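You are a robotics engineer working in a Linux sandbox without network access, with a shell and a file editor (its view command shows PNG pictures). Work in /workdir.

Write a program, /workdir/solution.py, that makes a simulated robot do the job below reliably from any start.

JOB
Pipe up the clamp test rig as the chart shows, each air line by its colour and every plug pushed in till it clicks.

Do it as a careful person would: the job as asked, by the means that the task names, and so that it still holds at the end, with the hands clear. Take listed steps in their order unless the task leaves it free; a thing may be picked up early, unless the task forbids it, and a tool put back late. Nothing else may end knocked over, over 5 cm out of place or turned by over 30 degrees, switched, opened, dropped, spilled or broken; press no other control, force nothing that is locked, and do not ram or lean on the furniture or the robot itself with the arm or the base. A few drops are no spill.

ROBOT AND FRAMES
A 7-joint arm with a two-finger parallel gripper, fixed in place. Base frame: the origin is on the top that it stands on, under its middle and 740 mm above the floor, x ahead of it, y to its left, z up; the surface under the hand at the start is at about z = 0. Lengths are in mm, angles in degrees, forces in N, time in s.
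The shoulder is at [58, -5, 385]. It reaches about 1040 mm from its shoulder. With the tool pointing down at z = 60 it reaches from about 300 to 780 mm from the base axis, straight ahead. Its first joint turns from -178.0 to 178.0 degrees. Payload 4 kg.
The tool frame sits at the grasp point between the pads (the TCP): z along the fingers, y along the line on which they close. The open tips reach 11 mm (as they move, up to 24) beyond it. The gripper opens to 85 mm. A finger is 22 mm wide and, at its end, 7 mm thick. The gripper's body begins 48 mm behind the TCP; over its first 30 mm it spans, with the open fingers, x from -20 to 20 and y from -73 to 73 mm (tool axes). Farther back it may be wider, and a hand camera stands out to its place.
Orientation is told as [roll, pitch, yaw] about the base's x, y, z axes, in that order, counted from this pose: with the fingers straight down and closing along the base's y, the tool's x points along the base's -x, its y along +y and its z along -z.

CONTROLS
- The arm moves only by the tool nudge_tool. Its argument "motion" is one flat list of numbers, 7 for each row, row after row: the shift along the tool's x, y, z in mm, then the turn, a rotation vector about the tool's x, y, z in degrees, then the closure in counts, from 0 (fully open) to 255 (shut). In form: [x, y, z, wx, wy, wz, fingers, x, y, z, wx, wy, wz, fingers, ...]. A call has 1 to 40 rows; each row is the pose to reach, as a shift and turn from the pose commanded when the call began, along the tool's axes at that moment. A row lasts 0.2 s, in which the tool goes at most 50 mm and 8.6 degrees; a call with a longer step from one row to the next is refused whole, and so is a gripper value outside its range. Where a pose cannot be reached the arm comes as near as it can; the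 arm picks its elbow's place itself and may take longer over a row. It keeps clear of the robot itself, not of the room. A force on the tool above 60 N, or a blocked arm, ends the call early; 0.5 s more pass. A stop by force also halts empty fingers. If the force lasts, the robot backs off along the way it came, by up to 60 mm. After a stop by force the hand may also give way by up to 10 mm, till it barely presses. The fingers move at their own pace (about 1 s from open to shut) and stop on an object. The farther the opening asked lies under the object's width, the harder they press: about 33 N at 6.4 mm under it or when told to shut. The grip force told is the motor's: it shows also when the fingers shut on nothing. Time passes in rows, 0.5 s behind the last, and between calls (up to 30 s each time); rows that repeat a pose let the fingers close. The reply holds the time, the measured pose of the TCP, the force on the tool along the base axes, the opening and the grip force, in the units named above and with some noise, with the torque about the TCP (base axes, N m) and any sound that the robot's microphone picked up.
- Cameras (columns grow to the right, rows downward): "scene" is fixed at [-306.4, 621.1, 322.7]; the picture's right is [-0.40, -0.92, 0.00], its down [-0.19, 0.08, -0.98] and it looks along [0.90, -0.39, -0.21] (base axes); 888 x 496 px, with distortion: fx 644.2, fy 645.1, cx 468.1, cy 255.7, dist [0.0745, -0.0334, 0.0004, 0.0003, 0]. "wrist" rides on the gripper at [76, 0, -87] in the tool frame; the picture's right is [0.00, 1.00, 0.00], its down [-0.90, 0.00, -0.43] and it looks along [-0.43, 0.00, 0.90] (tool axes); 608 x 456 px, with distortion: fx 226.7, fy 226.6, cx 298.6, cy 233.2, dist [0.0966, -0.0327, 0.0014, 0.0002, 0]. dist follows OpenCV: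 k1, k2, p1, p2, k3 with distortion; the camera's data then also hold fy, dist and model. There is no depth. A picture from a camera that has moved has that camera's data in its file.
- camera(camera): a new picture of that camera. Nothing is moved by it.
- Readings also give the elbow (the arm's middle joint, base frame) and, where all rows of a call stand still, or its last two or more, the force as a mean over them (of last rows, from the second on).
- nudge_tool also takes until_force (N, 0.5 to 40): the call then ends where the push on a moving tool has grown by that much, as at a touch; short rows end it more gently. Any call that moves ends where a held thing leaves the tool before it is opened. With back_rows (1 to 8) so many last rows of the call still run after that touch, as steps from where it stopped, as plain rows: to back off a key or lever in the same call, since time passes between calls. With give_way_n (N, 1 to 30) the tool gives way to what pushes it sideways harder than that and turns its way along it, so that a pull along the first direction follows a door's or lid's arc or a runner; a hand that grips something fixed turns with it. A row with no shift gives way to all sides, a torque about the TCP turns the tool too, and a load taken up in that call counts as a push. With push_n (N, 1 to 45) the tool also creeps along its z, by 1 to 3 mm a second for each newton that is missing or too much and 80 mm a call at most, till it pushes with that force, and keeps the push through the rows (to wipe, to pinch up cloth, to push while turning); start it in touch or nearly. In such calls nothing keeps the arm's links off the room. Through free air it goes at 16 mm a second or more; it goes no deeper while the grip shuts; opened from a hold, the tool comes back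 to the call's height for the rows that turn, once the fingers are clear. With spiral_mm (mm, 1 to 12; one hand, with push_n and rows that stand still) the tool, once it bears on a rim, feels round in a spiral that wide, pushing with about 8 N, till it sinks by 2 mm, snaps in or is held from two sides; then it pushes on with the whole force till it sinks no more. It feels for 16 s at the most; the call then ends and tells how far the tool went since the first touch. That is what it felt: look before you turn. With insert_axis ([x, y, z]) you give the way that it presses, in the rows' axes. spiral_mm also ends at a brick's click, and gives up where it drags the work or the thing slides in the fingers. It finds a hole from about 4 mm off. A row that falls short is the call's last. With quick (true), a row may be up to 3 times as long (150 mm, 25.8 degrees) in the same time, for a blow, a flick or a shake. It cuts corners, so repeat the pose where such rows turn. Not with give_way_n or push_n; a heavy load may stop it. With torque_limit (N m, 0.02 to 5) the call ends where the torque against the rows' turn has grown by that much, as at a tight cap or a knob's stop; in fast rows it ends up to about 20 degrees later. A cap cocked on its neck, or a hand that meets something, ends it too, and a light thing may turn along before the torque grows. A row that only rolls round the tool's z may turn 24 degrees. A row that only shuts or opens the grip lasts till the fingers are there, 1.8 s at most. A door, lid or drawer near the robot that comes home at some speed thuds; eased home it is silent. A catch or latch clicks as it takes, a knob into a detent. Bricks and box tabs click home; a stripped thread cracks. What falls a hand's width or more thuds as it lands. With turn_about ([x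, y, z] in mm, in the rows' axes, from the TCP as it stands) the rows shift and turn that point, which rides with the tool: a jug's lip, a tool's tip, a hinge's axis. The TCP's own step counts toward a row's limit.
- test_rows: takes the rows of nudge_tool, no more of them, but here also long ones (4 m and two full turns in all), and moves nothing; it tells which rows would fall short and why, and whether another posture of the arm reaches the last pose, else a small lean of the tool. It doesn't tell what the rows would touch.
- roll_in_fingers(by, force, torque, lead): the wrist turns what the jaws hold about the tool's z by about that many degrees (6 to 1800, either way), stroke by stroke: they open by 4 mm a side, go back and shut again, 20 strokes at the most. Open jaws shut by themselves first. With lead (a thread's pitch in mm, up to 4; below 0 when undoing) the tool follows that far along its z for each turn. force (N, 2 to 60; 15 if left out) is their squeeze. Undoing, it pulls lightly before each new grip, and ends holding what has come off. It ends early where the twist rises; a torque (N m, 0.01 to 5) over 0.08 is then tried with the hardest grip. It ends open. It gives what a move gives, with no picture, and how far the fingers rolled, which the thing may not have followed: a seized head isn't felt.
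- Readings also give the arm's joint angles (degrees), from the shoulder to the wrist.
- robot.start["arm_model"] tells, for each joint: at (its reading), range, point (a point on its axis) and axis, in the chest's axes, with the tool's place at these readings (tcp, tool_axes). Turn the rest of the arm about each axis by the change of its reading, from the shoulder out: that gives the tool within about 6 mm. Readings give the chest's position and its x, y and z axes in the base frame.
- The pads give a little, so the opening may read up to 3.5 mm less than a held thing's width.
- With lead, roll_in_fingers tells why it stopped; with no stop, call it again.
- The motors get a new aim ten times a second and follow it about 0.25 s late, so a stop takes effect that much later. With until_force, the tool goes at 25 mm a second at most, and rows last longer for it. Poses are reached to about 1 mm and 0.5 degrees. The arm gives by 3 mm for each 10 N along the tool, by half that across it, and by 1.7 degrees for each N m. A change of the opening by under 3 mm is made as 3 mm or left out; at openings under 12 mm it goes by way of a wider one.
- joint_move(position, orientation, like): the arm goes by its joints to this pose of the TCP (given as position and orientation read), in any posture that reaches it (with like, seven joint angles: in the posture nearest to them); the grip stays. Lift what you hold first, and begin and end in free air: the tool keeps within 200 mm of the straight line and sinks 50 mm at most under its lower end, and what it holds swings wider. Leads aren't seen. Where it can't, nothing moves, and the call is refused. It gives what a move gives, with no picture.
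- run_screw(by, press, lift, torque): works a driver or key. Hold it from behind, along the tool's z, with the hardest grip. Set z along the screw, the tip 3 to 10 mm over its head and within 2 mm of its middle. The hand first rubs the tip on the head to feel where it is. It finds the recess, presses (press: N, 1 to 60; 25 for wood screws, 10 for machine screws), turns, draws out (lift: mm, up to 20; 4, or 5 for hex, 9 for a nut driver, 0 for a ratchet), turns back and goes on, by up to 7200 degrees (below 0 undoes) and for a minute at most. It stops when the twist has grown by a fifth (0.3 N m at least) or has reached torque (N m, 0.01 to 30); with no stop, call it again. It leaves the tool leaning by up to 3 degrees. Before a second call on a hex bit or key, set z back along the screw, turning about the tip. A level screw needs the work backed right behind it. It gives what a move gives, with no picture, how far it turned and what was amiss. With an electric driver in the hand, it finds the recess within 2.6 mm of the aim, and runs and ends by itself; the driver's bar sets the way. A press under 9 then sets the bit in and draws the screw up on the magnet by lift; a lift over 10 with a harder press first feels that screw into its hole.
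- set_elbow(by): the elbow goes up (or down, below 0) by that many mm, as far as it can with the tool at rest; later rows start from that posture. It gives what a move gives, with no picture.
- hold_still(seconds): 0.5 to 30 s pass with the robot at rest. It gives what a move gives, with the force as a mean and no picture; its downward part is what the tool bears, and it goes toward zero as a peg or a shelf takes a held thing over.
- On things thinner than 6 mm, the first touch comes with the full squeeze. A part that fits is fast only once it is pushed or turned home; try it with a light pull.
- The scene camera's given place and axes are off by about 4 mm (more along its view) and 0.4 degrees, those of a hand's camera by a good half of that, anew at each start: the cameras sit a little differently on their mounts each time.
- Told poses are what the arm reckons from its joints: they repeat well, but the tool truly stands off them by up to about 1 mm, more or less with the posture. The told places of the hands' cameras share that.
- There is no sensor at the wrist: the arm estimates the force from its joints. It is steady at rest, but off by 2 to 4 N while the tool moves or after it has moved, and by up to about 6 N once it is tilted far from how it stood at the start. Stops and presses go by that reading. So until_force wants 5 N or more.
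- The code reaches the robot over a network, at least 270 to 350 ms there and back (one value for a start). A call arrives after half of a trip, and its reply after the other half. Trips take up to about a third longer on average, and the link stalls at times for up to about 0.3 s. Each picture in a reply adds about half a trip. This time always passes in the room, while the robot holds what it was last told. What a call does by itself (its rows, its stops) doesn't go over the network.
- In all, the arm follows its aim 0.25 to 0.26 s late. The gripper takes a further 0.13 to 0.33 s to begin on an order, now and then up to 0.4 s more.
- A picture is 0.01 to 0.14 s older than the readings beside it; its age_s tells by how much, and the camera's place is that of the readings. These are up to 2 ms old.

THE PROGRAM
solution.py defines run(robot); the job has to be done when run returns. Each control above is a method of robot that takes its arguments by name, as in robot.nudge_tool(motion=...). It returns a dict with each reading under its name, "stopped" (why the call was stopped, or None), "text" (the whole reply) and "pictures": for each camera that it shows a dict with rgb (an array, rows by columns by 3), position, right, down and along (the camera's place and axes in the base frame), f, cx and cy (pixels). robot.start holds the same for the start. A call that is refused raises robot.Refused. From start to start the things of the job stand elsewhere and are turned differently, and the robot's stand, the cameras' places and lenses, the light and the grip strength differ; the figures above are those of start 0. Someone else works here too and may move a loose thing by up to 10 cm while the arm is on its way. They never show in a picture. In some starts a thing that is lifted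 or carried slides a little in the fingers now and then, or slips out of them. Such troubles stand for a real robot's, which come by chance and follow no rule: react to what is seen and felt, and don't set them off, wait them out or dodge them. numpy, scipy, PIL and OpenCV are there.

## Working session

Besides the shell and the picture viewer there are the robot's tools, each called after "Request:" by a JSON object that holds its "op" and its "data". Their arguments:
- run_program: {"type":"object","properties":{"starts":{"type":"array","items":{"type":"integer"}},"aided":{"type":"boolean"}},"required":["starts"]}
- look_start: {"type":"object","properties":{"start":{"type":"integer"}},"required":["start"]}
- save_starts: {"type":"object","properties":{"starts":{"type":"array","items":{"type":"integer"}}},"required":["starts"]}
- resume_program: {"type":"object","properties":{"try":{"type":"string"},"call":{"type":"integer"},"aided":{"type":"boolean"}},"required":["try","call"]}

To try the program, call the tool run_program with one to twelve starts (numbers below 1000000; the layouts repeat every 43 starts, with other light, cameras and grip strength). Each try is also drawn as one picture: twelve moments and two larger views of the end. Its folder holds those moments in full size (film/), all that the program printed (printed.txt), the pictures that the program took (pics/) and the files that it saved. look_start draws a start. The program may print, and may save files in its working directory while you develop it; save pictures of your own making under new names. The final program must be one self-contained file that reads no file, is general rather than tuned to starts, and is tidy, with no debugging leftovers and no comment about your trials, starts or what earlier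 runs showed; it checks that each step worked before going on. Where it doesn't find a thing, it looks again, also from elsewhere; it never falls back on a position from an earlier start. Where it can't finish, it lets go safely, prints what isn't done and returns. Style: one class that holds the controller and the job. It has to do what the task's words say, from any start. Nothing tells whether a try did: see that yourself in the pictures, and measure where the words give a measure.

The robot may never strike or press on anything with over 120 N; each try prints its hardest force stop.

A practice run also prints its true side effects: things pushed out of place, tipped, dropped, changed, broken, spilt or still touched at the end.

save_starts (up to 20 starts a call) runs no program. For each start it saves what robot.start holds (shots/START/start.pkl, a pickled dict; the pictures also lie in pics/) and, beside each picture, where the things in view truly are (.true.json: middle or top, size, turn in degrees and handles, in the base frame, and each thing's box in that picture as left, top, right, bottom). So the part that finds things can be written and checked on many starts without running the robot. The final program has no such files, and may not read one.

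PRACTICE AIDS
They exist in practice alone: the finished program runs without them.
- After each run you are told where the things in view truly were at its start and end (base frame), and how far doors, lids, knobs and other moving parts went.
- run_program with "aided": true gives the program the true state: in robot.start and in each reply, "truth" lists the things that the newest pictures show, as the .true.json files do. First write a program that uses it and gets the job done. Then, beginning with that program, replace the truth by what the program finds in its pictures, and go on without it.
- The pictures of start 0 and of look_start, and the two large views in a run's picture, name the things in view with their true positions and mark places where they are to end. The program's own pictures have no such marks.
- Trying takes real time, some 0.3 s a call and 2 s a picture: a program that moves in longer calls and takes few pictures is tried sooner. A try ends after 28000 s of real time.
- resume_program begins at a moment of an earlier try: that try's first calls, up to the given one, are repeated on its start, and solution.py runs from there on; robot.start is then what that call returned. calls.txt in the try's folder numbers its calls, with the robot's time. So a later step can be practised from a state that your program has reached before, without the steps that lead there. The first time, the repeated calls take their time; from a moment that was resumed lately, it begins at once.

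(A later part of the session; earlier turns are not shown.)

Request:
{"op": "run_program", "data": {"starts": [2076,2077,2078,2079,2080,2081,2082,2083,2084,2085,2086,2087], "aided": false}}

```text
start 2076: the program ran to its end; ended at 366 s after 210 calls; force stops 0; side effects: none; picture: runs/036_start2076/film.png
truly, at the start (base frame, mm): blue air line middle [412.0, 16.0, 4.0]; blue air plug middle [270.0, -106.0, 8.0], turned 131.0 degrees; blue air plug middle [553.0, 139.0, 8.0], turned 131.0 degrees; red air line middle [595.0, 121.0, 4.0]; red air plug middle [438.0, 22.0, 8.0], turned 119.0 degrees; red air plug middle [738.0, 242.0, 8.0], turned 135.0 degrees; yellow air line middle [506.0, -13.0, 4.0]; yellow air plug middle [334.0, -119.0, 8.0], turned 122.0 degrees; yellow air plug middle [677.0, 94.0, 8.0], turned 122.0 degrees; piping chart middle [312.0, 331.0, 133.0], turned 45.0 degrees
truly, at the end (base frame, mm): blue air line middle [380.0, -51.0, 33.0]; blue air plug middle [265.0, -32.0, 45.0], turned 48.0 degrees; blue air plug middle [371.0, 74.0, 45.0], turned -135.0 degrees; red air line middle [510.0, 76.0, 35.0]; red air plug middle [403.0, 106.0, 45.0], turned 44.0 degrees; red air plug middle [489.0, 192.0, 45.0], turned -135.0 degrees; yellow air line middle [562.0, 123.0, 32.0]; yellow air plug middle [435.0, 138.0, 45.0], turned 44.0 degrees; yellow air plug middle [557.0, 260.0, 45.0], turned -136.0 degrees; piping chart middle [312.0, 331.0, 133.0], turned 45.0 degrees
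All six plugs have clicked in.

start 2077: the program ran to its end; ended at 580 s after 309 calls; force stops 0; side effects: none; picture: runs/036_start2077/film.png
truly, at the start (base frame, mm): blue air line middle [583.0, -166.0, 4.0]; blue air plug middle [722.0, -290.0, 8.0], turned -136.0 degrees; blue air plug middle [431.0, -57.0, 8.0], turned -124.0 degrees; red air line middle [484.0, -38.0, 5.0]; red air plug middle [579.0, -197.0, 8.0], turned -161.0 degrees; red air plug middle [363.0, 104.0, 8.0], turned -133.0 degrees; yellow air line middle [537.0, 21.0, 4.0]; yellow air plug middle [662.0, -137.0, 8.0], turned -142.0 degrees; yellow air plug middle [412.0, 180.0, 8.0], turned -142.0 degrees
truly, at the end (base frame, mm): blue air line middle [652.0, -149.0, 36.0]; blue air plug middle [633.0, -265.0, 45.0], turned 135.0 degrees; blue air plug middle [527.0, -159.0, 45.0], turned -47.0 degrees; red air line middle [517.0, -10.0, 36.0]; red air plug middle [495.0, -127.0, 45.0], turned 135.0 degrees; red air plug middle [409.0, -41.0, 45.0], turned 136.0 degrees; yellow air line middle [478.0, 33.0, 37.0]; yellow air plug middle [463.0, -95.0, 45.0], turned 137.0 degrees; yellow air plug middle [341.0, 27.0, 45.0], turned -47.0 degrees; piping chart middle [352.0, -306.0, 133.0], turned 134.0 degrees
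All six plugs have clicked in.

start 2078: the program ran to its end; ended at 435 s after 247 calls; force stops 0; side effects: none; picture: runs/036_start2078/film.png
truly, at the start (base frame, mm): blue air line middle [436.0, -30.0, 5.0]; blue air plug middle [586.0, -143.0, 8.0], turned -125.0 degrees; blue air plug middle [296.0, 92.0, 14.0], turned -131.0 degrees; red air line middle [303.0, 84.0, 4.0]; red air plug middle [459.0, -18.0, 8.0], turned -123.0 degrees; red air plug middle [144.0, 184.0, 8.0], turned -122.0 degrees; yellow air line middle [571.0, -76.0, 4.0]; yellow air plug middle [690.0, -239.0, 8.0], turned -144.0 degrees; yellow air plug middle [453.0, 88.0, 8.0], turned -144.0 degrees
truly, at the end (base frame, mm): blue air line middle [546.0, -114.0, 33.0]; blue air plug middle [527.0, -229.0, 45.0], turned 137.0 degrees; blue air plug middle [421.0, -124.0, 45.0], turned -44.0 degrees; red air line middle [418.0, 15.0, 29.0]; red air plug middle [389.0, -92.0, 45.0], turned 137.0 degrees; red air plug middle [303.0, -5.0, 45.0], turned -44.0 degrees; yellow air line middle [371.0, 69.0, 31.0]; yellow air plug middle [357.0, -60.0, 45.0], turned 138.0 degrees; yellow air plug middle [235.0, 63.0, 45.0], turned -44.0 degrees
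All six plugs have clicked in.

start 2079: the program ran to its end; ended at 491 s after 250 calls; force stops 0; side effects: none; picture: runs/036_start2079/film.png
truly, at the start (base frame, mm): blue air line middle [528.0, -136.0, 4.0]; blue air plug middle [678.0, -247.0, 8.0], turned -126.0 degrees; blue air plug middle [377.0, -25.0, 8.0], turned -126.0 degrees; red air line middle [401.0, -17.0, 4.0]; red air plug middle [555.0, -123.0, 8.0], turned -124.0 degrees; red air plug middle [247.0, 88.0, 8.0], turned -124.0 degrees; yellow air line middle [576.0, -58.0, 4.0]; yellow air plug middle [716.0, -203.0, 8.0], turned -136.0 degrees; yellow air plug middle [436.0, 87.0, 8.0], turned -136.0 degrees
truly, at the end (base frame, mm): blue air line middle [609.0, -178.0, 40.0]; blue air plug middle [598.0, -300.0, 45.0], turned -44.0 degrees; blue air plug middle [492.0, -194.0, 45.0], turned -47.0 degrees; red air line middle [489.0, -55.0, 31.0]; red air plug middle [460.0, -162.0, 45.0], turned 135.0 degrees; red air plug middle [373.0, -76.0, 45.0], turned -43.0 degrees; yellow air line middle [443.0, -2.0, 35.0]; yellow air plug middle [428.0, -131.0, 45.0], turned 135.0 degrees; yellow air plug middle [305.0, -8.0, 45.0], turned 136.0 degrees; piping chart middle [265.0, -375.0, 133.0], turned 129.0 degrees
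Trying again: stopped in row 4: the held thing left the tool; the commanded pose is now the measured one.
All six plugs have clicked in.

start 2080: the program ran to its end; ended at 486 s after 259 calls; force stops 0; side effects: none; picture: runs/036_start2080/film.png
truly, at the start (base frame, mm): blue air line middle [536.0, -67.0, 4.0]; blue air plug middle [699.0, -158.0, 8.0], turned -120.0 degrees; blue air plug middle [370.0, 20.0, 8.0], turned -117.0 degrees; red air line middle [461.0, 14.0, 4.0]; red air plug middle [623.0, -79.0, 8.0], turned -120.0 degrees; red air plug middle [295.0, 102.0, 8.0], turned -115.0 degrees; yellow air line middle [611.0, 22.0, 4.0]; yellow air plug middle [767.0, -107.0, 8.0], turned -130.0 degrees; yellow air plug middle [456.0, 151.0, 8.0], turned -130.0 degrees
truly, at the end (base frame, mm): blue air line middle [642.0, -138.0, 43.0]; blue air plug middle [633.0, -265.0, 45.0], turned -45.0 degrees; blue air plug middle [527.0, -159.0, 45.0], turned 132.0 degrees; red air line middle [525.0, -20.0, 31.0]; red air plug middle [495.0, -127.0, 45.0], turned 136.0 degrees; red air plug middle [409.0, -41.0, 45.0], turned -45.0 degrees; yellow air line middle [478.0, 33.0, 35.0]; yellow air plug middle [463.0, -95.0, 45.0], turned 134.0 degrees; yellow air plug middle [341.0, 27.0, 45.0], turned -47.0 degrees; piping chart middle [248.0, -253.0, 133.0], turned 124.0 degrees
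Trying again: the fingers did not close on the line.
All six plugs have clicked in.

start 2081: the program ran to its end; ended at 508 s after 289 calls; force stops 0; side effects: none; picture: runs/036_start2081/film.png
truly, at the start (base frame, mm): blue air line middle [283.0, 405.0, 5.0]; blue air plug middle [296.0, 219.0, 8.0], turned -175.0 degrees; blue air plug middle [276.0, 592.0, 14.0], turned -177.0 degrees; red air line middle [277.0, 626.0, 8.0]; red air plug middle [254.0, 443.0, 8.0], turned -10.0 degrees; red air plug middle [266.0, 812.0, 8.0], turned -175.0 degrees; yellow air line middle [300.0, 474.0, 4.0]; yellow air plug middle [338.0, 276.0, 8.0], turned -171.0 degrees; yellow air plug middle [255.0, 671.0, 8.0], turned -167.0 degrees; piping chart middle [-103.0, 457.0, 133.0], turned 95.0 degrees
truly, at the end (base frame, mm): blue air line middle [305.0, 333.0, 33.0]; blue air plug middle [210.0, 265.0, 45.0], turned 91.0 degrees; blue air plug middle [210.0, 415.0, 45.0], turned -89.0 degrees; red air line middle [308.0, 523.0, 41.0]; red air plug middle [210.0, 460.0, 45.0], turned -91.0 degrees; red air plug middle [210.0, 582.0, 45.0], turned -89.0 degrees; yellow air line middle [311.0, 584.0, 33.0]; yellow air plug middle [210.0, 505.0, 45.0], turned 88.0 degrees; yellow air plug middle [210.0, 678.0, 45.0], turned -91.0 degrees
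All six plugs have clicked in.

start 2082: the program ran to its end; ended at 466 s after 271 calls; force stops 0; side effects: none; picture: runs/036_start2082/film.png
truly, at the start (base frame, mm): blue air line middle [438.0, 252.0, 4.0]; blue air plug middle [625.0, 245.0, 8.0], turned -92.0 degrees; blue air plug middle [251.0, 260.0, 8.0], turned -92.0 degrees; red air line middle [439.0, 355.0, 6.0]; red air plug middle [609.0, 430.0, 8.0], turned -59.0 degrees; red air plug middle [258.0, 316.0, 8.0], turned -84.0 degrees; yellow air line middle [521.0, 354.0, 4.0]; yellow air plug middle [718.0, 310.0, 8.0], turned -105.0 degrees; yellow air plug middle [322.0, 386.0, 8.0], turned -98.0 degrees
truly, at the end (base frame, mm): blue air line middle [566.0, 306.0, 36.0]; blue air plug middle [635.0, 210.0, 45.0], turned 180.0 degrees; blue air plug middle [485.0, 210.0, 45.0], turned -1.0 degrees; red air line middle [385.0, 307.0, 36.0]; red air plug middle [440.0, 210.0, 45.0], turned -180.0 degrees; red air plug middle [318.0, 210.0, 45.0], turned -1.0 degrees; yellow air line middle [314.0, 311.0, 32.0]; yellow air plug middle [395.0, 210.0, 45.0], turned 180.0 degrees; yellow air plug middle [222.0, 210.0, 45.0], turned -1.0 degrees
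All six plugs have clicked in.

start 2083: the program ran to its end; ended at 441 s after 238 calls; force stops 0; side effects: none; picture: runs/036_start2083/film.png
truly, at the start (base frame, mm): blue air line middle [517.0, -90.0, 4.0]; blue air plug middle [669.0, -199.0, 8.0], turned -125.0 degrees; blue air plug middle [364.0, 18.0, 8.0], turned -125.0 degrees; red air line middle [468.0, 45.0, 4.0]; red air plug middle [593.0, -94.0, 8.0], turned -138.0 degrees; red air plug middle [343.0, 183.0, 8.0], turned -138.0 degrees; yellow air line middle [580.0, -23.0, 4.0]; yellow air plug middle [729.0, -160.0, 8.0], turned -133.0 degrees; yellow air plug middle [432.0, 114.0, 8.0], turned -133.0 degrees; piping chart middle [236.0, -341.0, 133.0], turned 147.0 degrees
truly, at the end (base frame, mm): blue air line middle [581.0, -149.0, 35.0]; blue air plug middle [562.0, -265.0, 45.0], turned 135.0 degrees; blue air plug middle [456.0, -159.0, 45.0], turned -45.0 degrees; red air line middle [454.0, -20.0, 31.0]; red air plug middle [425.0, -127.0, 45.0], turned 136.0 degrees; red air plug middle [338.0, -41.0, 45.0], turned -45.0 degrees; yellow air line middle [407.0, 33.0, 33.0]; yellow air plug middle [392.0, -95.0, 45.0], turned 135.0 degrees; yellow air plug middle [270.0, 27.0, 45.0], turned -44.0 degrees; piping chart middle [236.0, -341.0, 133.0], turned 147.0 degrees
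All six plugs have clicked in.

start 2084: the program ran to its end; ended at 477 s after 274 calls; force stops 0; side effects: none; picture: runs/036_start2084/film.png
truly, at the start (base frame, mm): blue air line middle [554.0, 244.0, 4.0]; blue air plug middle [741.0, 252.0, 8.0], turned -88.0 degrees; blue air plug middle [367.0, 236.0, 8.0], turned -88.0 degrees; red air line middle [355.0, 285.0, 4.0]; red air plug middle [541.0, 306.0, 8.0], turned -83.0 degrees; red air plug middle [169.0, 263.0, 8.0], turned -83.0 degrees; yellow air line middle [411.0, 378.0, 4.0]; yellow air plug middle [610.0, 345.0, 8.0], turned -99.0 degrees; yellow air plug middle [211.0, 411.0, 8.0], turned -99.0 degrees; piping chart middle [431.0, -78.0, 133.0], turned 168.0 degrees
truly, at the end (base frame, mm): blue air line middle [555.0, 306.0, 41.0]; blue air plug middle [635.0, 210.0, 45.0], turned -179.0 degrees; blue air plug middle [485.0, 210.0, 45.0], turned -180.0 degrees; red air line middle [385.0, 307.0, 32.0]; red air plug middle [440.0, 210.0, 45.0], turned 180.0 degrees; red air plug middle [318.0, 210.0, 45.0], turned 0.0 degrees; yellow air line middle [315.0, 311.0, 34.0]; yellow air plug middle [395.0, 210.0, 45.0], turned -180.0 degrees; yellow air plug middle [222.0, 210.0, 45.0], turned 1.0 degrees; piping chart middle [431.0, -78.0, 133.0], turned 168.0 degrees
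Trying again: the fingers did not close on the line.
Trying again: the blue line does not lie as it seemed.
All six plugs have clicked in.

start 2085: the program ran to its end; ended at 338 s after 194 calls; force stops 0; side effects: none; picture: runs/036_start2085/film.png
truly, at the start (base frame, mm): blue air line middle [426.0, 96.0, 4.0]; blue air plug middle [294.0, -37.0, 8.0], turned 135.0 degrees; blue air plug middle [557.0, 229.0, 8.0], turned 135.0 degrees; red air line middle [520.0, 78.0, 4.0]; red air plug middle [407.0, -71.0, 8.0], turned 143.0 degrees; red air plug middle [632.0, 227.0, 8.0], turned 143.0 degrees; yellow air line middle [468.0, -80.0, 4.0]; yellow air plug middle [345.0, -240.0, 8.0], turned 142.0 degrees; yellow air plug middle [592.0, 80.0, 8.0], turned 142.0 degrees
truly, at the end (base frame, mm): blue air line middle [381.0, -51.0, 33.0]; blue air plug middle [265.0, -32.0, 45.0], turned 48.0 degrees; blue air plug middle [371.0, 74.0, 45.0], turned -134.0 degrees; red air line middle [511.0, 76.0, 34.0]; red air plug middle [403.0, 106.0, 45.0], turned 44.0 degrees; red air plug middle [489.0, 192.0, 45.0], turned -133.0 degrees; yellow air line middle [563.0, 123.0, 30.0]; yellow air plug middle [435.0, 138.0, 45.0], turned 47.0 degrees; yellow air plug middle [557.0, 260.0, 45.0], turned -136.0 degrees
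All six plugs have clicked in.

start 2086: the program ran to its end; ended at 555 s after 321 calls; force stops 0; side effects: none; picture: runs/036_start2086/film.png
truly, at the start (base frame, mm): blue air line middle [443.0, 237.0, 4.0]; blue air plug middle [630.0, 234.0, 8.0], turned -91.0 degrees; blue air plug middle [256.0, 240.0, 8.0], turned -91.0 degrees; red air line middle [344.0, 290.0, 4.0]; red air plug middle [525.0, 333.0, 8.0], turned -77.0 degrees; red air plug middle [162.0, 247.0, 8.0], turned -77.0 degrees; yellow air line middle [481.0, 381.0, 4.0]; yellow air plug middle [679.0, 343.0, 8.0], turned -101.0 degrees; yellow air plug middle [282.0, 419.0, 8.0], turned -101.0 degrees
truly, at the end (base frame, mm): blue air line middle [566.0, 305.0, 35.0]; blue air plug middle [635.0, 210.0, 45.0], turned 180.0 degrees; blue air plug middle [485.0, 210.0, 45.0], turned 0.0 degrees; red air line middle [386.0, 307.0, 33.0]; red air plug middle [440.0, 210.0, 45.0], turned -180.0 degrees; red air plug middle [318.0, 210.0, 45.0], turned -1.0 degrees; yellow air line middle [306.0, 311.0, 37.0]; yellow air plug middle [395.0, 210.0, 45.0], turned 0.0 degrees; yellow air plug middle [222.0, 210.0, 45.0], turned -1.0 degrees; piping chart middle [448.0, -42.0, 133.0], turned -171.0 degrees
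All six plugs have clicked in.

start 2087: the program ran to its end; ended at 596 s after 342 calls; force stops 0; side effects: none; picture: runs/036_start2087/film.png
truly, at the start (base frame, mm): blue air line middle [468.0, 255.0, 4.0]; blue air plug middle [654.0, 270.0, 8.0], turned -85.0 degrees; blue air plug middle [282.0, 241.0, 8.0], turned -85.0 degrees; red air line middle [339.0, 335.0, 4.0]; red air plug middle [525.0, 317.0, 8.0], turned -95.0 degrees; red air plug middle [153.0, 352.0, 8.0], turned -95.0 degrees; yellow air line middle [451.0, 364.0, 4.0]; yellow air plug middle [653.0, 375.0, 8.0], turned -87.0 degrees; yellow air plug middle [250.0, 353.0, 8.0], turned -87.0 degrees; piping chart middle [410.0, -86.0, 133.0], turned -174.0 degrees
truly, at the end (base frame, mm): blue air line middle [567.0, 305.0, 35.0]; blue air plug middle [635.0, 210.0, 45.0], turned -179.0 degrees; blue air plug middle [485.0, 210.0, 45.0], turned -1.0 degrees; red air line middle [385.0, 307.0, 32.0]; red air plug middle [440.0, 210.0, 45.0], turned 180.0 degrees; red air plug middle [318.0, 210.0, 45.0], turned 1.0 degrees; yellow air line middle [315.0, 311.0, 34.0]; yellow air plug middle [395.0, 210.0, 45.0], turned -179.0 degrees; yellow air plug middle [222.0, 210.0, 45.0], turned 0.0 degrees; piping chart middle [410.0, -86.0, 133.0], turned -174.0 degrees
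Trying again: stopped in row 7: the held thing left the tool; the commanded pose is now the measured one.
All six plugs have clicked in.
```

View /workdir/runs/035_start2066/film.png

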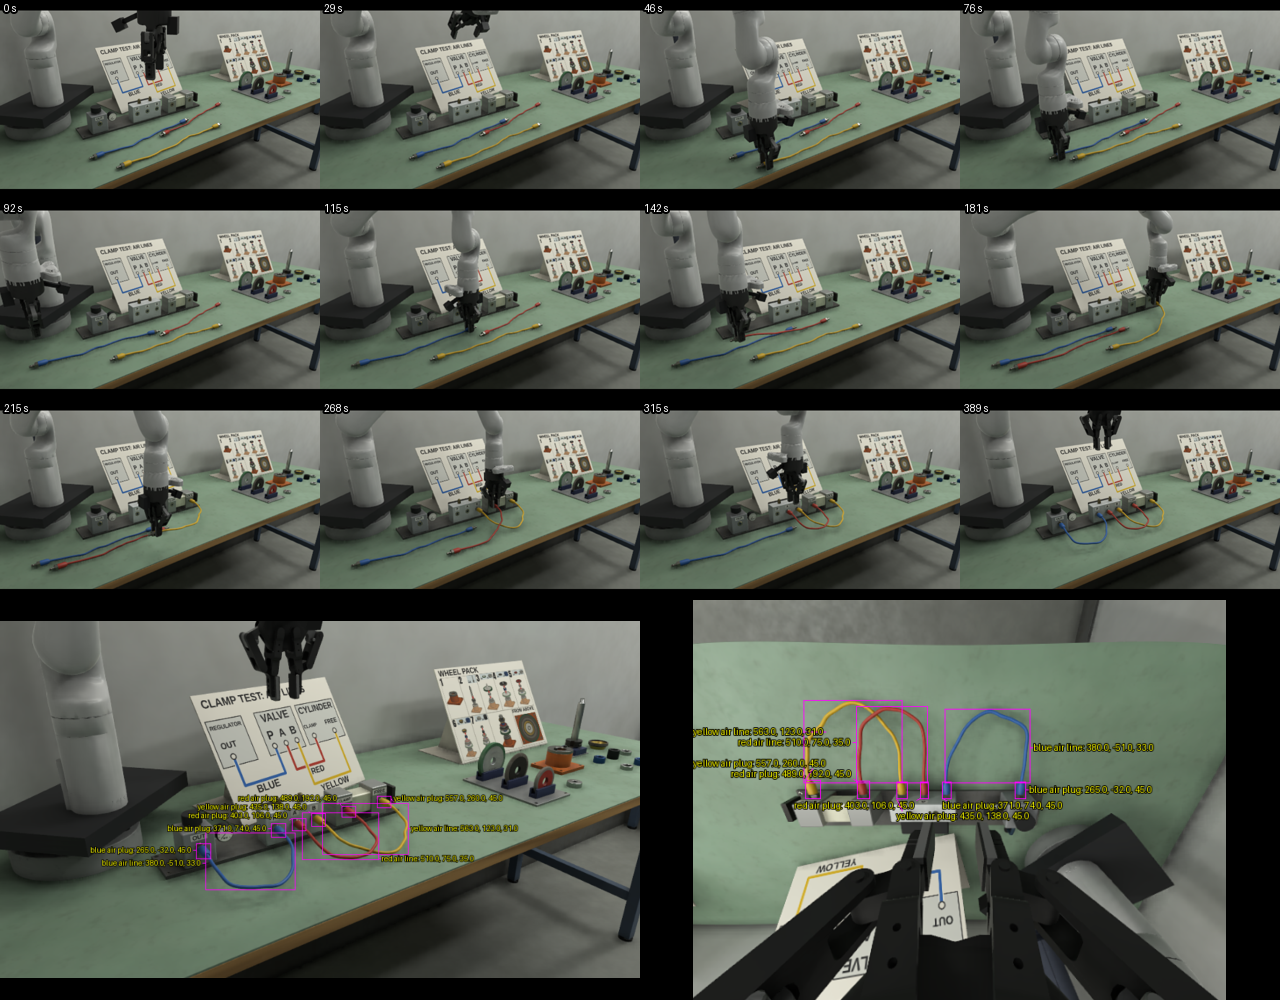

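Request:
{"op": "run_program", "data": {"starts": [2088,2089,2090,2091,2092,2093,2104,2094,2102,2105], "aided": false}}

```text
start 2088: the program ran to its end; ended at 640 s after 358 calls; force stops 0; side effects: none; picture: runs/037_start2088/film.png
truly, at the start (base frame, mm): blue air line middle [520.0, 395.0, 4.0]; blue air plug middle [706.0, 410.0, 8.0], turned -86.0 degrees; blue air plug middle [333.0, 381.0, 8.0], turned -85.0 degrees; red air line middle [283.0, 439.0, 6.0]; red air plug middle [465.0, 401.0, 8.0], turned -112.0 degrees; red air plug middle [96.0, 456.0, 8.0], turned -92.0 degrees; yellow air line middle [346.0, 418.0, 4.0]; yellow air plug middle [537.0, 484.0, 8.0], turned -72.0 degrees; yellow air plug middle [154.0, 360.0, 8.0], turned -74.0 degrees; piping chart middle [467.0, 19.0, 133.0], turned 169.0 degrees
truly, at the end (base frame, mm): blue air line middle [564.0, 406.0, 44.0]; blue air plug middle [635.0, 310.0, 45.0], turned 180.0 degrees; blue air plug middle [485.0, 310.0, 45.0], turned -2.0 degrees; red air line middle [385.0, 408.0, 36.0]; red air plug middle [440.0, 310.0, 45.0], turned 179.0 degrees; red air plug middle [318.0, 310.0, 45.0], turned -1.0 degrees; yellow air line middle [314.0, 411.0, 32.0]; yellow air plug middle [395.0, 310.0, 45.0], turned 180.0 degrees; yellow air plug middle [222.0, 310.0, 45.0], turned -2.0 degrees
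All six plugs have clicked in.

start 2089: the program ran to its end; ended at 442 s after 239 calls; force stops 0; side effects: none; picture: runs/037_start2089/film.png
truly, at the start (base frame, mm): blue air line middle [430.0, 65.0, 4.0]; blue air plug middle [285.0, -54.0, 8.0], turned 129.0 degrees; blue air plug middle [575.0, 183.0, 8.0], turned 129.0 degrees; red air line middle [576.0, 89.0, 4.0]; red air plug middle [425.0, -22.0, 8.0], turned 126.0 degrees; red air plug middle [727.0, 200.0, 8.0], turned 126.0 degrees; yellow air line middle [496.0, -3.0, 4.0]; yellow air plug middle [329.0, -116.0, 8.0], turned 124.0 degrees; yellow air plug middle [664.0, 110.0, 8.0], turned 124.0 degrees; piping chart middle [296.0, 399.0, 133.0], turned 62.0 degrees
truly, at the end (base frame, mm): blue air line middle [380.0, -51.0, 32.0]; blue air plug middle [265.0, -32.0, 45.0], turned 49.0 degrees; blue air plug middle [371.0, 74.0, 45.0], turned -134.0 degrees; red air line middle [510.0, 76.0, 35.0]; red air plug middle [403.0, 106.0, 45.0], turned 43.0 degrees; red air plug middle [489.0, 192.0, 45.0], turned -136.0 degrees; yellow air line middle [563.0, 123.0, 31.0]; yellow air plug middle [435.0, 138.0, 45.0], turned 47.0 degrees; yellow air plug middle [557.0, 260.0, 45.0], turned -136.0 degrees
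All six plugs have clicked in.

start 2090: the program ran to its end; ended at 467 s after 248 calls; force stops 0; side effects: none; picture: runs/037_start2090/film.png
truly, at the start (base frame, mm): blue air line middle [645.0, -191.0, 4.0]; blue air plug middle [770.0, -330.0, 8.0], turned -138.0 degrees; blue air plug middle [520.0, -52.0, 8.0], turned -138.0 degrees; red air line middle [439.0, 34.0, 4.0]; red air plug middle [595.0, -70.0, 8.0], turned -124.0 degrees; red air plug middle [283.0, 138.0, 8.0], turned -124.0 degrees; yellow air line middle [575.0, 32.0, 4.0]; yellow air plug middle [713.0, -115.0, 8.0], turned -137.0 degrees; yellow air plug middle [437.0, 180.0, 8.0], turned -137.0 degrees
truly, at the end (base frame, mm): blue air line middle [653.0, -149.0, 34.0]; blue air plug middle [633.0, -265.0, 45.0], turned 135.0 degrees; blue air plug middle [527.0, -159.0, 45.0], turned -45.0 degrees; red air line middle [525.0, -20.0, 34.0]; red air plug middle [495.0, -127.0, 45.0], turned 136.0 degrees; red air plug middle [409.0, -41.0, 45.0], turned -46.0 degrees; yellow air line middle [471.0, 40.0, 39.0]; yellow air plug middle [463.0, -95.0, 45.0], turned -45.0 degrees; yellow air plug middle [341.0, 27.0, 45.0], turned -43.0 degrees; piping chart middle [269.0, -297.0, 133.0], turned 151.0 degrees
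All six plugs have clicked in.

start 2091: the program ran to its end; ended at 626 s after 312 calls; force stops 0; side effects: none; picture: runs/037_start2091/film.png
truly, at the start (base frame, mm): blue air line middle [339.0, -605.0, 4.0]; blue air plug middle [330.0, -792.0, 8.0], turned 177.0 degrees; blue air plug middle [349.0, -419.0, 8.0], turned 177.0 degrees; red air line middle [424.0, -403.0, 4.0]; red air plug middle [474.0, -584.0, 8.0], turned -159.0 degrees; red air plug middle [401.0, -219.0, 8.0], turned -177.0 degrees; yellow air line middle [387.0, -529.0, 4.0]; yellow air plug middle [403.0, -729.0, 8.0], turned -178.0 degrees; yellow air plug middle [344.0, -331.0, 8.0], turned -162.0 degrees
truly, at the end (base frame, mm): blue air line middle [406.0, -555.0, 42.0]; blue air plug middle [310.0, -635.0, 45.0], turned 92.0 degrees; blue air plug middle [310.0, -485.0, 45.0], turned 90.0 degrees; red air line middle [407.0, -385.0, 36.0]; red air plug middle [310.0, -440.0, 45.0], turned 90.0 degrees; red air plug middle [310.0, -318.0, 45.0], turned -91.0 degrees; yellow air line middle [411.0, -315.0, 32.0]; yellow air plug middle [310.0, -395.0, 45.0], turned 90.0 degrees; yellow air plug middle [310.0, -222.0, 45.0], turned -92.0 degrees
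Trying again: stopped in row 3: the held thing left the tool; the commanded pose is now the measured one.
Trying again: stopped in row 2: the held thing left the tool; the commanded pose is now the measured one.
Trying again: the blue line does not lie as it seemed.
Trying again: the blue line does not lie as it seemed.
All six plugs have clicked in.

start 2092: the program ran to its end; ended at 575 s after 294 calls; force stops 0; side effects: none; picture: runs/037_start2092/film.png
truly, at the start (base frame, mm): blue air line middle [536.0, -142.0, 4.0]; blue air plug middle [664.0, -278.0, 8.0], turned -137.0 degrees; blue air plug middle [408.0, -6.0, 8.0], turned -137.0 degrees; red air line middle [361.0, -10.0, 4.0]; red air plug middle [488.0, -147.0, 8.0], turned -137.0 degrees; red air plug middle [234.0, 127.0, 8.0], turned -137.0 degrees; yellow air line middle [455.0, 41.0, 4.0]; yellow air plug middle [624.0, -70.0, 8.0], turned -123.0 degrees; yellow air plug middle [287.0, 153.0, 8.0], turned -123.0 degrees; piping chart middle [242.0, -376.0, 133.0], turned 129.0 degrees
truly, at the end (base frame, mm): blue air line middle [582.0, -149.0, 35.0]; blue air plug middle [562.0, -265.0, 45.0], turned 135.0 degrees; blue air plug middle [456.0, -159.0, 45.0], turned -45.0 degrees; red air line middle [454.0, -20.0, 32.0]; red air plug middle [424.0, -127.0, 45.0], turned 136.0 degrees; red air plug middle [338.0, -41.0, 45.0], turned -45.0 degrees; yellow air line middle [407.0, 33.0, 34.0]; yellow air plug middle [392.0, -95.0, 45.0], turned 135.0 degrees; yellow air plug middle [270.0, 27.0, 45.0], turned -44.0 degrees
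All six plugs have clicked in.

start 2093: the program ran to its end; ended at 543 s after 324 calls; force stops 0; side effects: none; picture: runs/037_start2093/film.png
truly, at the start (base frame, mm): blue air line middle [460.0, 384.0, 4.0]; blue air plug middle [647.0, 389.0, 8.0], turned -88.0 degrees; blue air plug middle [273.0, 379.0, 8.0], turned -88.0 degrees; red air line middle [358.0, 431.0, 6.0]; red air plug middle [522.0, 519.0, 8.0], turned -55.0 degrees; red air plug middle [181.0, 377.0, 8.0], turned -78.0 degrees; yellow air line middle [439.0, 447.0, 4.0]; yellow air plug middle [641.0, 443.0, 8.0], turned -88.0 degrees; yellow air plug middle [237.0, 454.0, 8.0], turned -91.0 degrees; piping chart middle [542.0, 74.0, 133.0], turned 175.0 degrees
truly, at the end (base frame, mm): blue air line middle [566.0, 406.0, 36.0]; blue air plug middle [635.0, 310.0, 45.0], turned -180.0 degrees; blue air plug middle [485.0, 310.0, 45.0], turned -2.0 degrees; red air line middle [386.0, 407.0, 35.0]; red air plug middle [440.0, 310.0, 45.0], turned 180.0 degrees; red air plug middle [318.0, 310.0, 45.0], turned -20.0 degrees; yellow air line middle [314.0, 412.0, 33.0]; yellow air plug middle [395.0, 310.0, 45.0], turned -180.0 degrees; yellow air plug middle [222.0, 310.0, 45.0], turned -97.0 degrees; piping chart middle [542.0, 74.0, 133.0], turned 175.0 degrees
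All six plugs have clicked in.

start 2104: the program ran to its end; ended at 490 s after 275 calls; force stops 0; side effects: none; picture: runs/037_start2104/film.png
truly, at the start (base frame, mm): blue air line middle [579.0, 277.0, 6.0]; blue air plug middle [756.0, 335.0, 8.0], turned -73.0 degrees; blue air plug middle [403.0, 212.0, 8.0], turned -70.0 degrees; red air line middle [372.0, 356.0, 4.0]; red air plug middle [559.0, 353.0, 8.0], turned -91.0 degrees; red air plug middle [185.0, 359.0, 8.0], turned -91.0 degrees; yellow air line middle [524.0, 263.0, 4.0]; yellow air plug middle [724.0, 231.0, 8.0], turned -95.0 degrees; yellow air plug middle [329.0, 314.0, 8.0], turned -107.0 degrees; piping chart middle [516.0, -38.0, 133.0], turned -178.0 degrees
truly, at the end (base frame, mm): blue air line middle [552.0, 306.0, 43.0]; blue air plug middle [635.0, 210.0, 45.0], turned 0.0 degrees; blue air plug middle [485.0, 210.0, 45.0], turned 177.0 degrees; red air line middle [386.0, 307.0, 35.0]; red air plug middle [440.0, 210.0, 45.0], turned 180.0 degrees; red air plug middle [318.0, 210.0, 45.0], turned -4.0 degrees; yellow air line middle [315.0, 311.0, 32.0]; yellow air plug middle [395.0, 210.0, 45.0], turned -179.0 degrees; yellow air plug middle [222.0, 210.0, 45.0], turned -4.0 degrees; piping chart middle [516.0, -38.0, 133.0], turned -178.0 degrees
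All six plugs have clicked in.

start 2094: the program ran to its end; ended at 497 s after 257 calls; force stops 0; side effects: none; picture: runs/037_start2094/film.png
truly, at the start (base frame, mm): blue air line middle [596.0, -243.0, 4.0]; blue air plug middle [738.0, -365.0, 8.0], turned -131.0 degrees; blue air plug middle [455.0, -121.0, 8.0], turned -132.0 degrees; red air line middle [495.0, -71.0, 4.0]; red air plug middle [660.0, -159.0, 8.0], turned -118.0 degrees; red air plug middle [330.0, 17.0, 8.0], turned -119.0 degrees; yellow air line middle [540.0, -174.0, 10.0]; yellow air plug middle [644.0, -347.0, 8.0], turned 30.0 degrees; yellow air plug middle [413.0, -18.0, 8.0], turned -136.0 degrees
truly, at the end (base frame, mm): blue air line middle [616.0, -184.0, 36.0]; blue air plug middle [598.0, -300.0, 45.0], turned 135.0 degrees; blue air plug middle [491.0, -194.0, 45.0], turned -46.0 degrees; red air line middle [490.0, -55.0, 34.0]; red air plug middle [460.0, -162.0, 45.0], turned 135.0 degrees; red air plug middle [374.0, -76.0, 45.0], turned -46.0 degrees; yellow air line middle [436.0, 4.0, 36.0]; yellow air plug middle [428.0, -131.0, 45.0], turned -45.0 degrees; yellow air plug middle [306.0, -8.0, 45.0], turned -49.0 degrees; piping chart middle [264.0, -357.0, 133.0], turned 136.0 degrees
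Trying again: the yellow line does not lie as it seemed.
All six plugs have clicked in.

start 2102: the program ran to its end; ended at 441 s after 257 calls; force stops 0; side effects: none; picture: runs/037_start2102/film.png
truly, at the start (base frame, mm): blue air line middle [468.0, 363.0, 4.0]; blue air plug middle [655.0, 362.0, 8.0], turned -90.0 degrees; blue air plug middle [281.0, 362.0, 8.0], turned -90.0 degrees; red air line middle [350.0, 337.0, 4.0]; red air plug middle [536.0, 346.0, 8.0], turned -87.0 degrees; red air plug middle [163.0, 329.0, 8.0], turned -87.0 degrees; yellow air line middle [594.0, 460.0, 4.0]; yellow air plug middle [794.0, 429.0, 8.0], turned -99.0 degrees; yellow air plug middle [394.0, 492.0, 8.0], turned -99.0 degrees; piping chart middle [534.0, 67.0, 133.0], turned -174.0 degrees
truly, at the end (base frame, mm): blue air line middle [566.0, 406.0, 36.0]; blue air plug middle [635.0, 310.0, 45.0], turned 180.0 degrees; blue air plug middle [485.0, 310.0, 45.0], turned -2.0 degrees; red air line middle [385.0, 407.0, 33.0]; red air plug middle [440.0, 310.0, 45.0], turned 180.0 degrees; red air plug middle [318.0, 310.0, 45.0], turned -4.0 degrees; yellow air line middle [315.0, 412.0, 36.0]; yellow air plug middle [395.0, 310.0, 45.0], turned 179.0 degrees; yellow air plug middle [222.0, 310.0, 45.0], turned -3.0 degrees; piping chart middle [534.0, 67.0, 133.0], turned -174.0 degrees
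All six plugs have clicked in.

start 2105: the program ran to its end; ended at 452 s after 253 calls; force stops 0; side effects: none; picture: runs/037_start2105/film.png
truly, at the start (base frame, mm): blue air line middle [536.0, 292.0, 4.0]; blue air plug middle [723.0, 289.0, 8.0], turned -91.0 degrees; blue air plug middle [349.0, 295.0, 8.0], turned -91.0 degrees; red air line middle [268.0, 233.0, 4.0]; red air plug middle [455.0, 230.0, 8.0], turned -91.0 degrees; red air plug middle [81.0, 235.0, 8.0], turned -91.0 degrees; yellow air line middle [421.0, 351.0, 4.0]; yellow air plug middle [621.0, 328.0, 8.0], turned -97.0 degrees; yellow air plug middle [220.0, 374.0, 8.0], turned -97.0 degrees; piping chart middle [430.0, -106.0, 133.0], turned 174.0 degrees
truly, at the end (base frame, mm): blue air line middle [566.0, 306.0, 36.0]; blue air plug middle [635.0, 210.0, 45.0], turned 180.0 degrees; blue air plug middle [485.0, 210.0, 45.0], turned -2.0 degrees; red air line middle [381.0, 307.0, 32.0]; red air plug middle [440.0, 210.0, 45.0], turned 180.0 degrees; red air plug middle [318.0, 210.0, 45.0], turned -179.0 degrees; yellow air line middle [315.0, 312.0, 37.0]; yellow air plug middle [395.0, 210.0, 45.0], turned 179.0 degrees; yellow air plug middle [222.0, 210.0, 45.0], turned -2.0 degrees
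Trying again: there is no way to take hold of the red line.
Trying again: there is no way to take hold of the red line.
Trying again: the fingers did not close on the line.
All six plugs have clicked in.
```

View /workdir/runs/037_start2091/film.png

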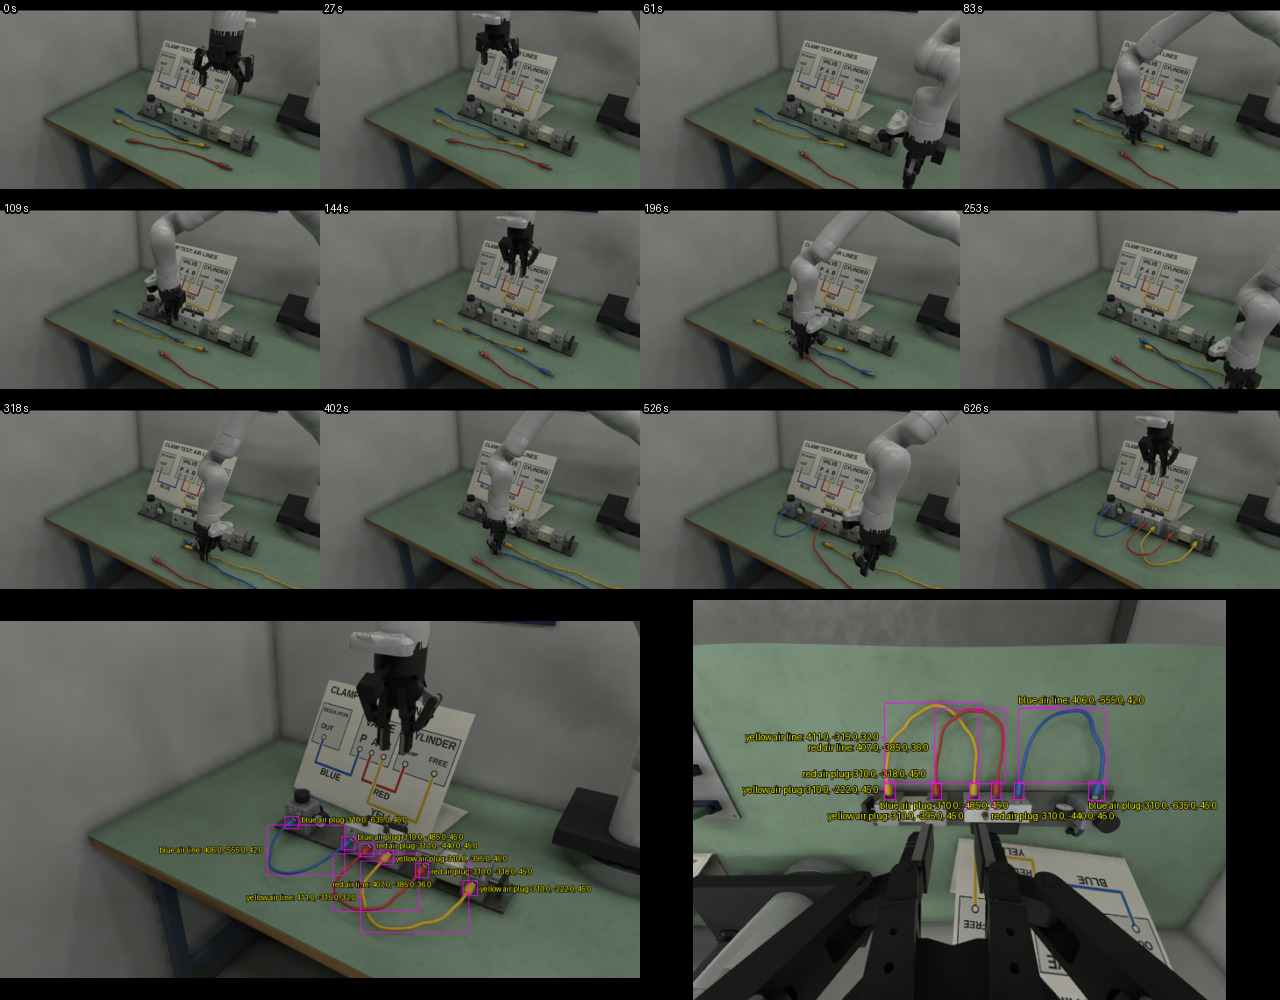

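```bash
cd /workdir && cmp core.py solution.py && cmp solution.py runs/037_start2091/solution.py && cmp solution.py runs/034_start42/solution.py && echo same
ls -d runs/03[4-7]_* | wc -l
echo "all six:"; grep -l 'All six' runs/03[4-7]_*/printed.txt | wc -l
echo "slips:"; grep -c -E 'left the tool|slipped' runs/03[4-7]_*/printed.txt | grep -v ':0'
echo "other retries:"; grep -l -E 'did not close|does not lie|no way to take|came down' runs/03[4-7]_*/printed.txt | wc -l
echo "any retry:"; grep -l 'Trying again' runs/03[4-7]_*/printed.txt | wc -l
cat runs/03[4-7]_*/printed.txt | sed 's/row [0-9]*/row N/' | sort | uniq -c
grep -n -E 'open\(|truth|np\.load|pickle|imwrite|TODO|debug' solution.py; grep -c '^class ' solution.py
```

```text
same
46
all six:
46
slips:
runs/034_start42/printed.txt:1
runs/035_start2070/printed.txt:2
runs/035_start2073/printed.txt:1
runs/036_start2079/printed.txt:1
runs/036_start2087/printed.txt:1
runs/037_start2091/printed.txt:2
other retries:
11
any retry:
15
     46 All six plugs have clicked in.
      8 Trying again: stopped in row N: the held thing left the tool; the commanded pose is now the measured one.
      3 Trying again: the blue line does not lie as it seemed.
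     11 Trying again: the fingers did not close on the line.
      2 Trying again: the yellow line does not lie as it seemed.
      4 Trying again: there is no way to take hold of the red line.
1
```

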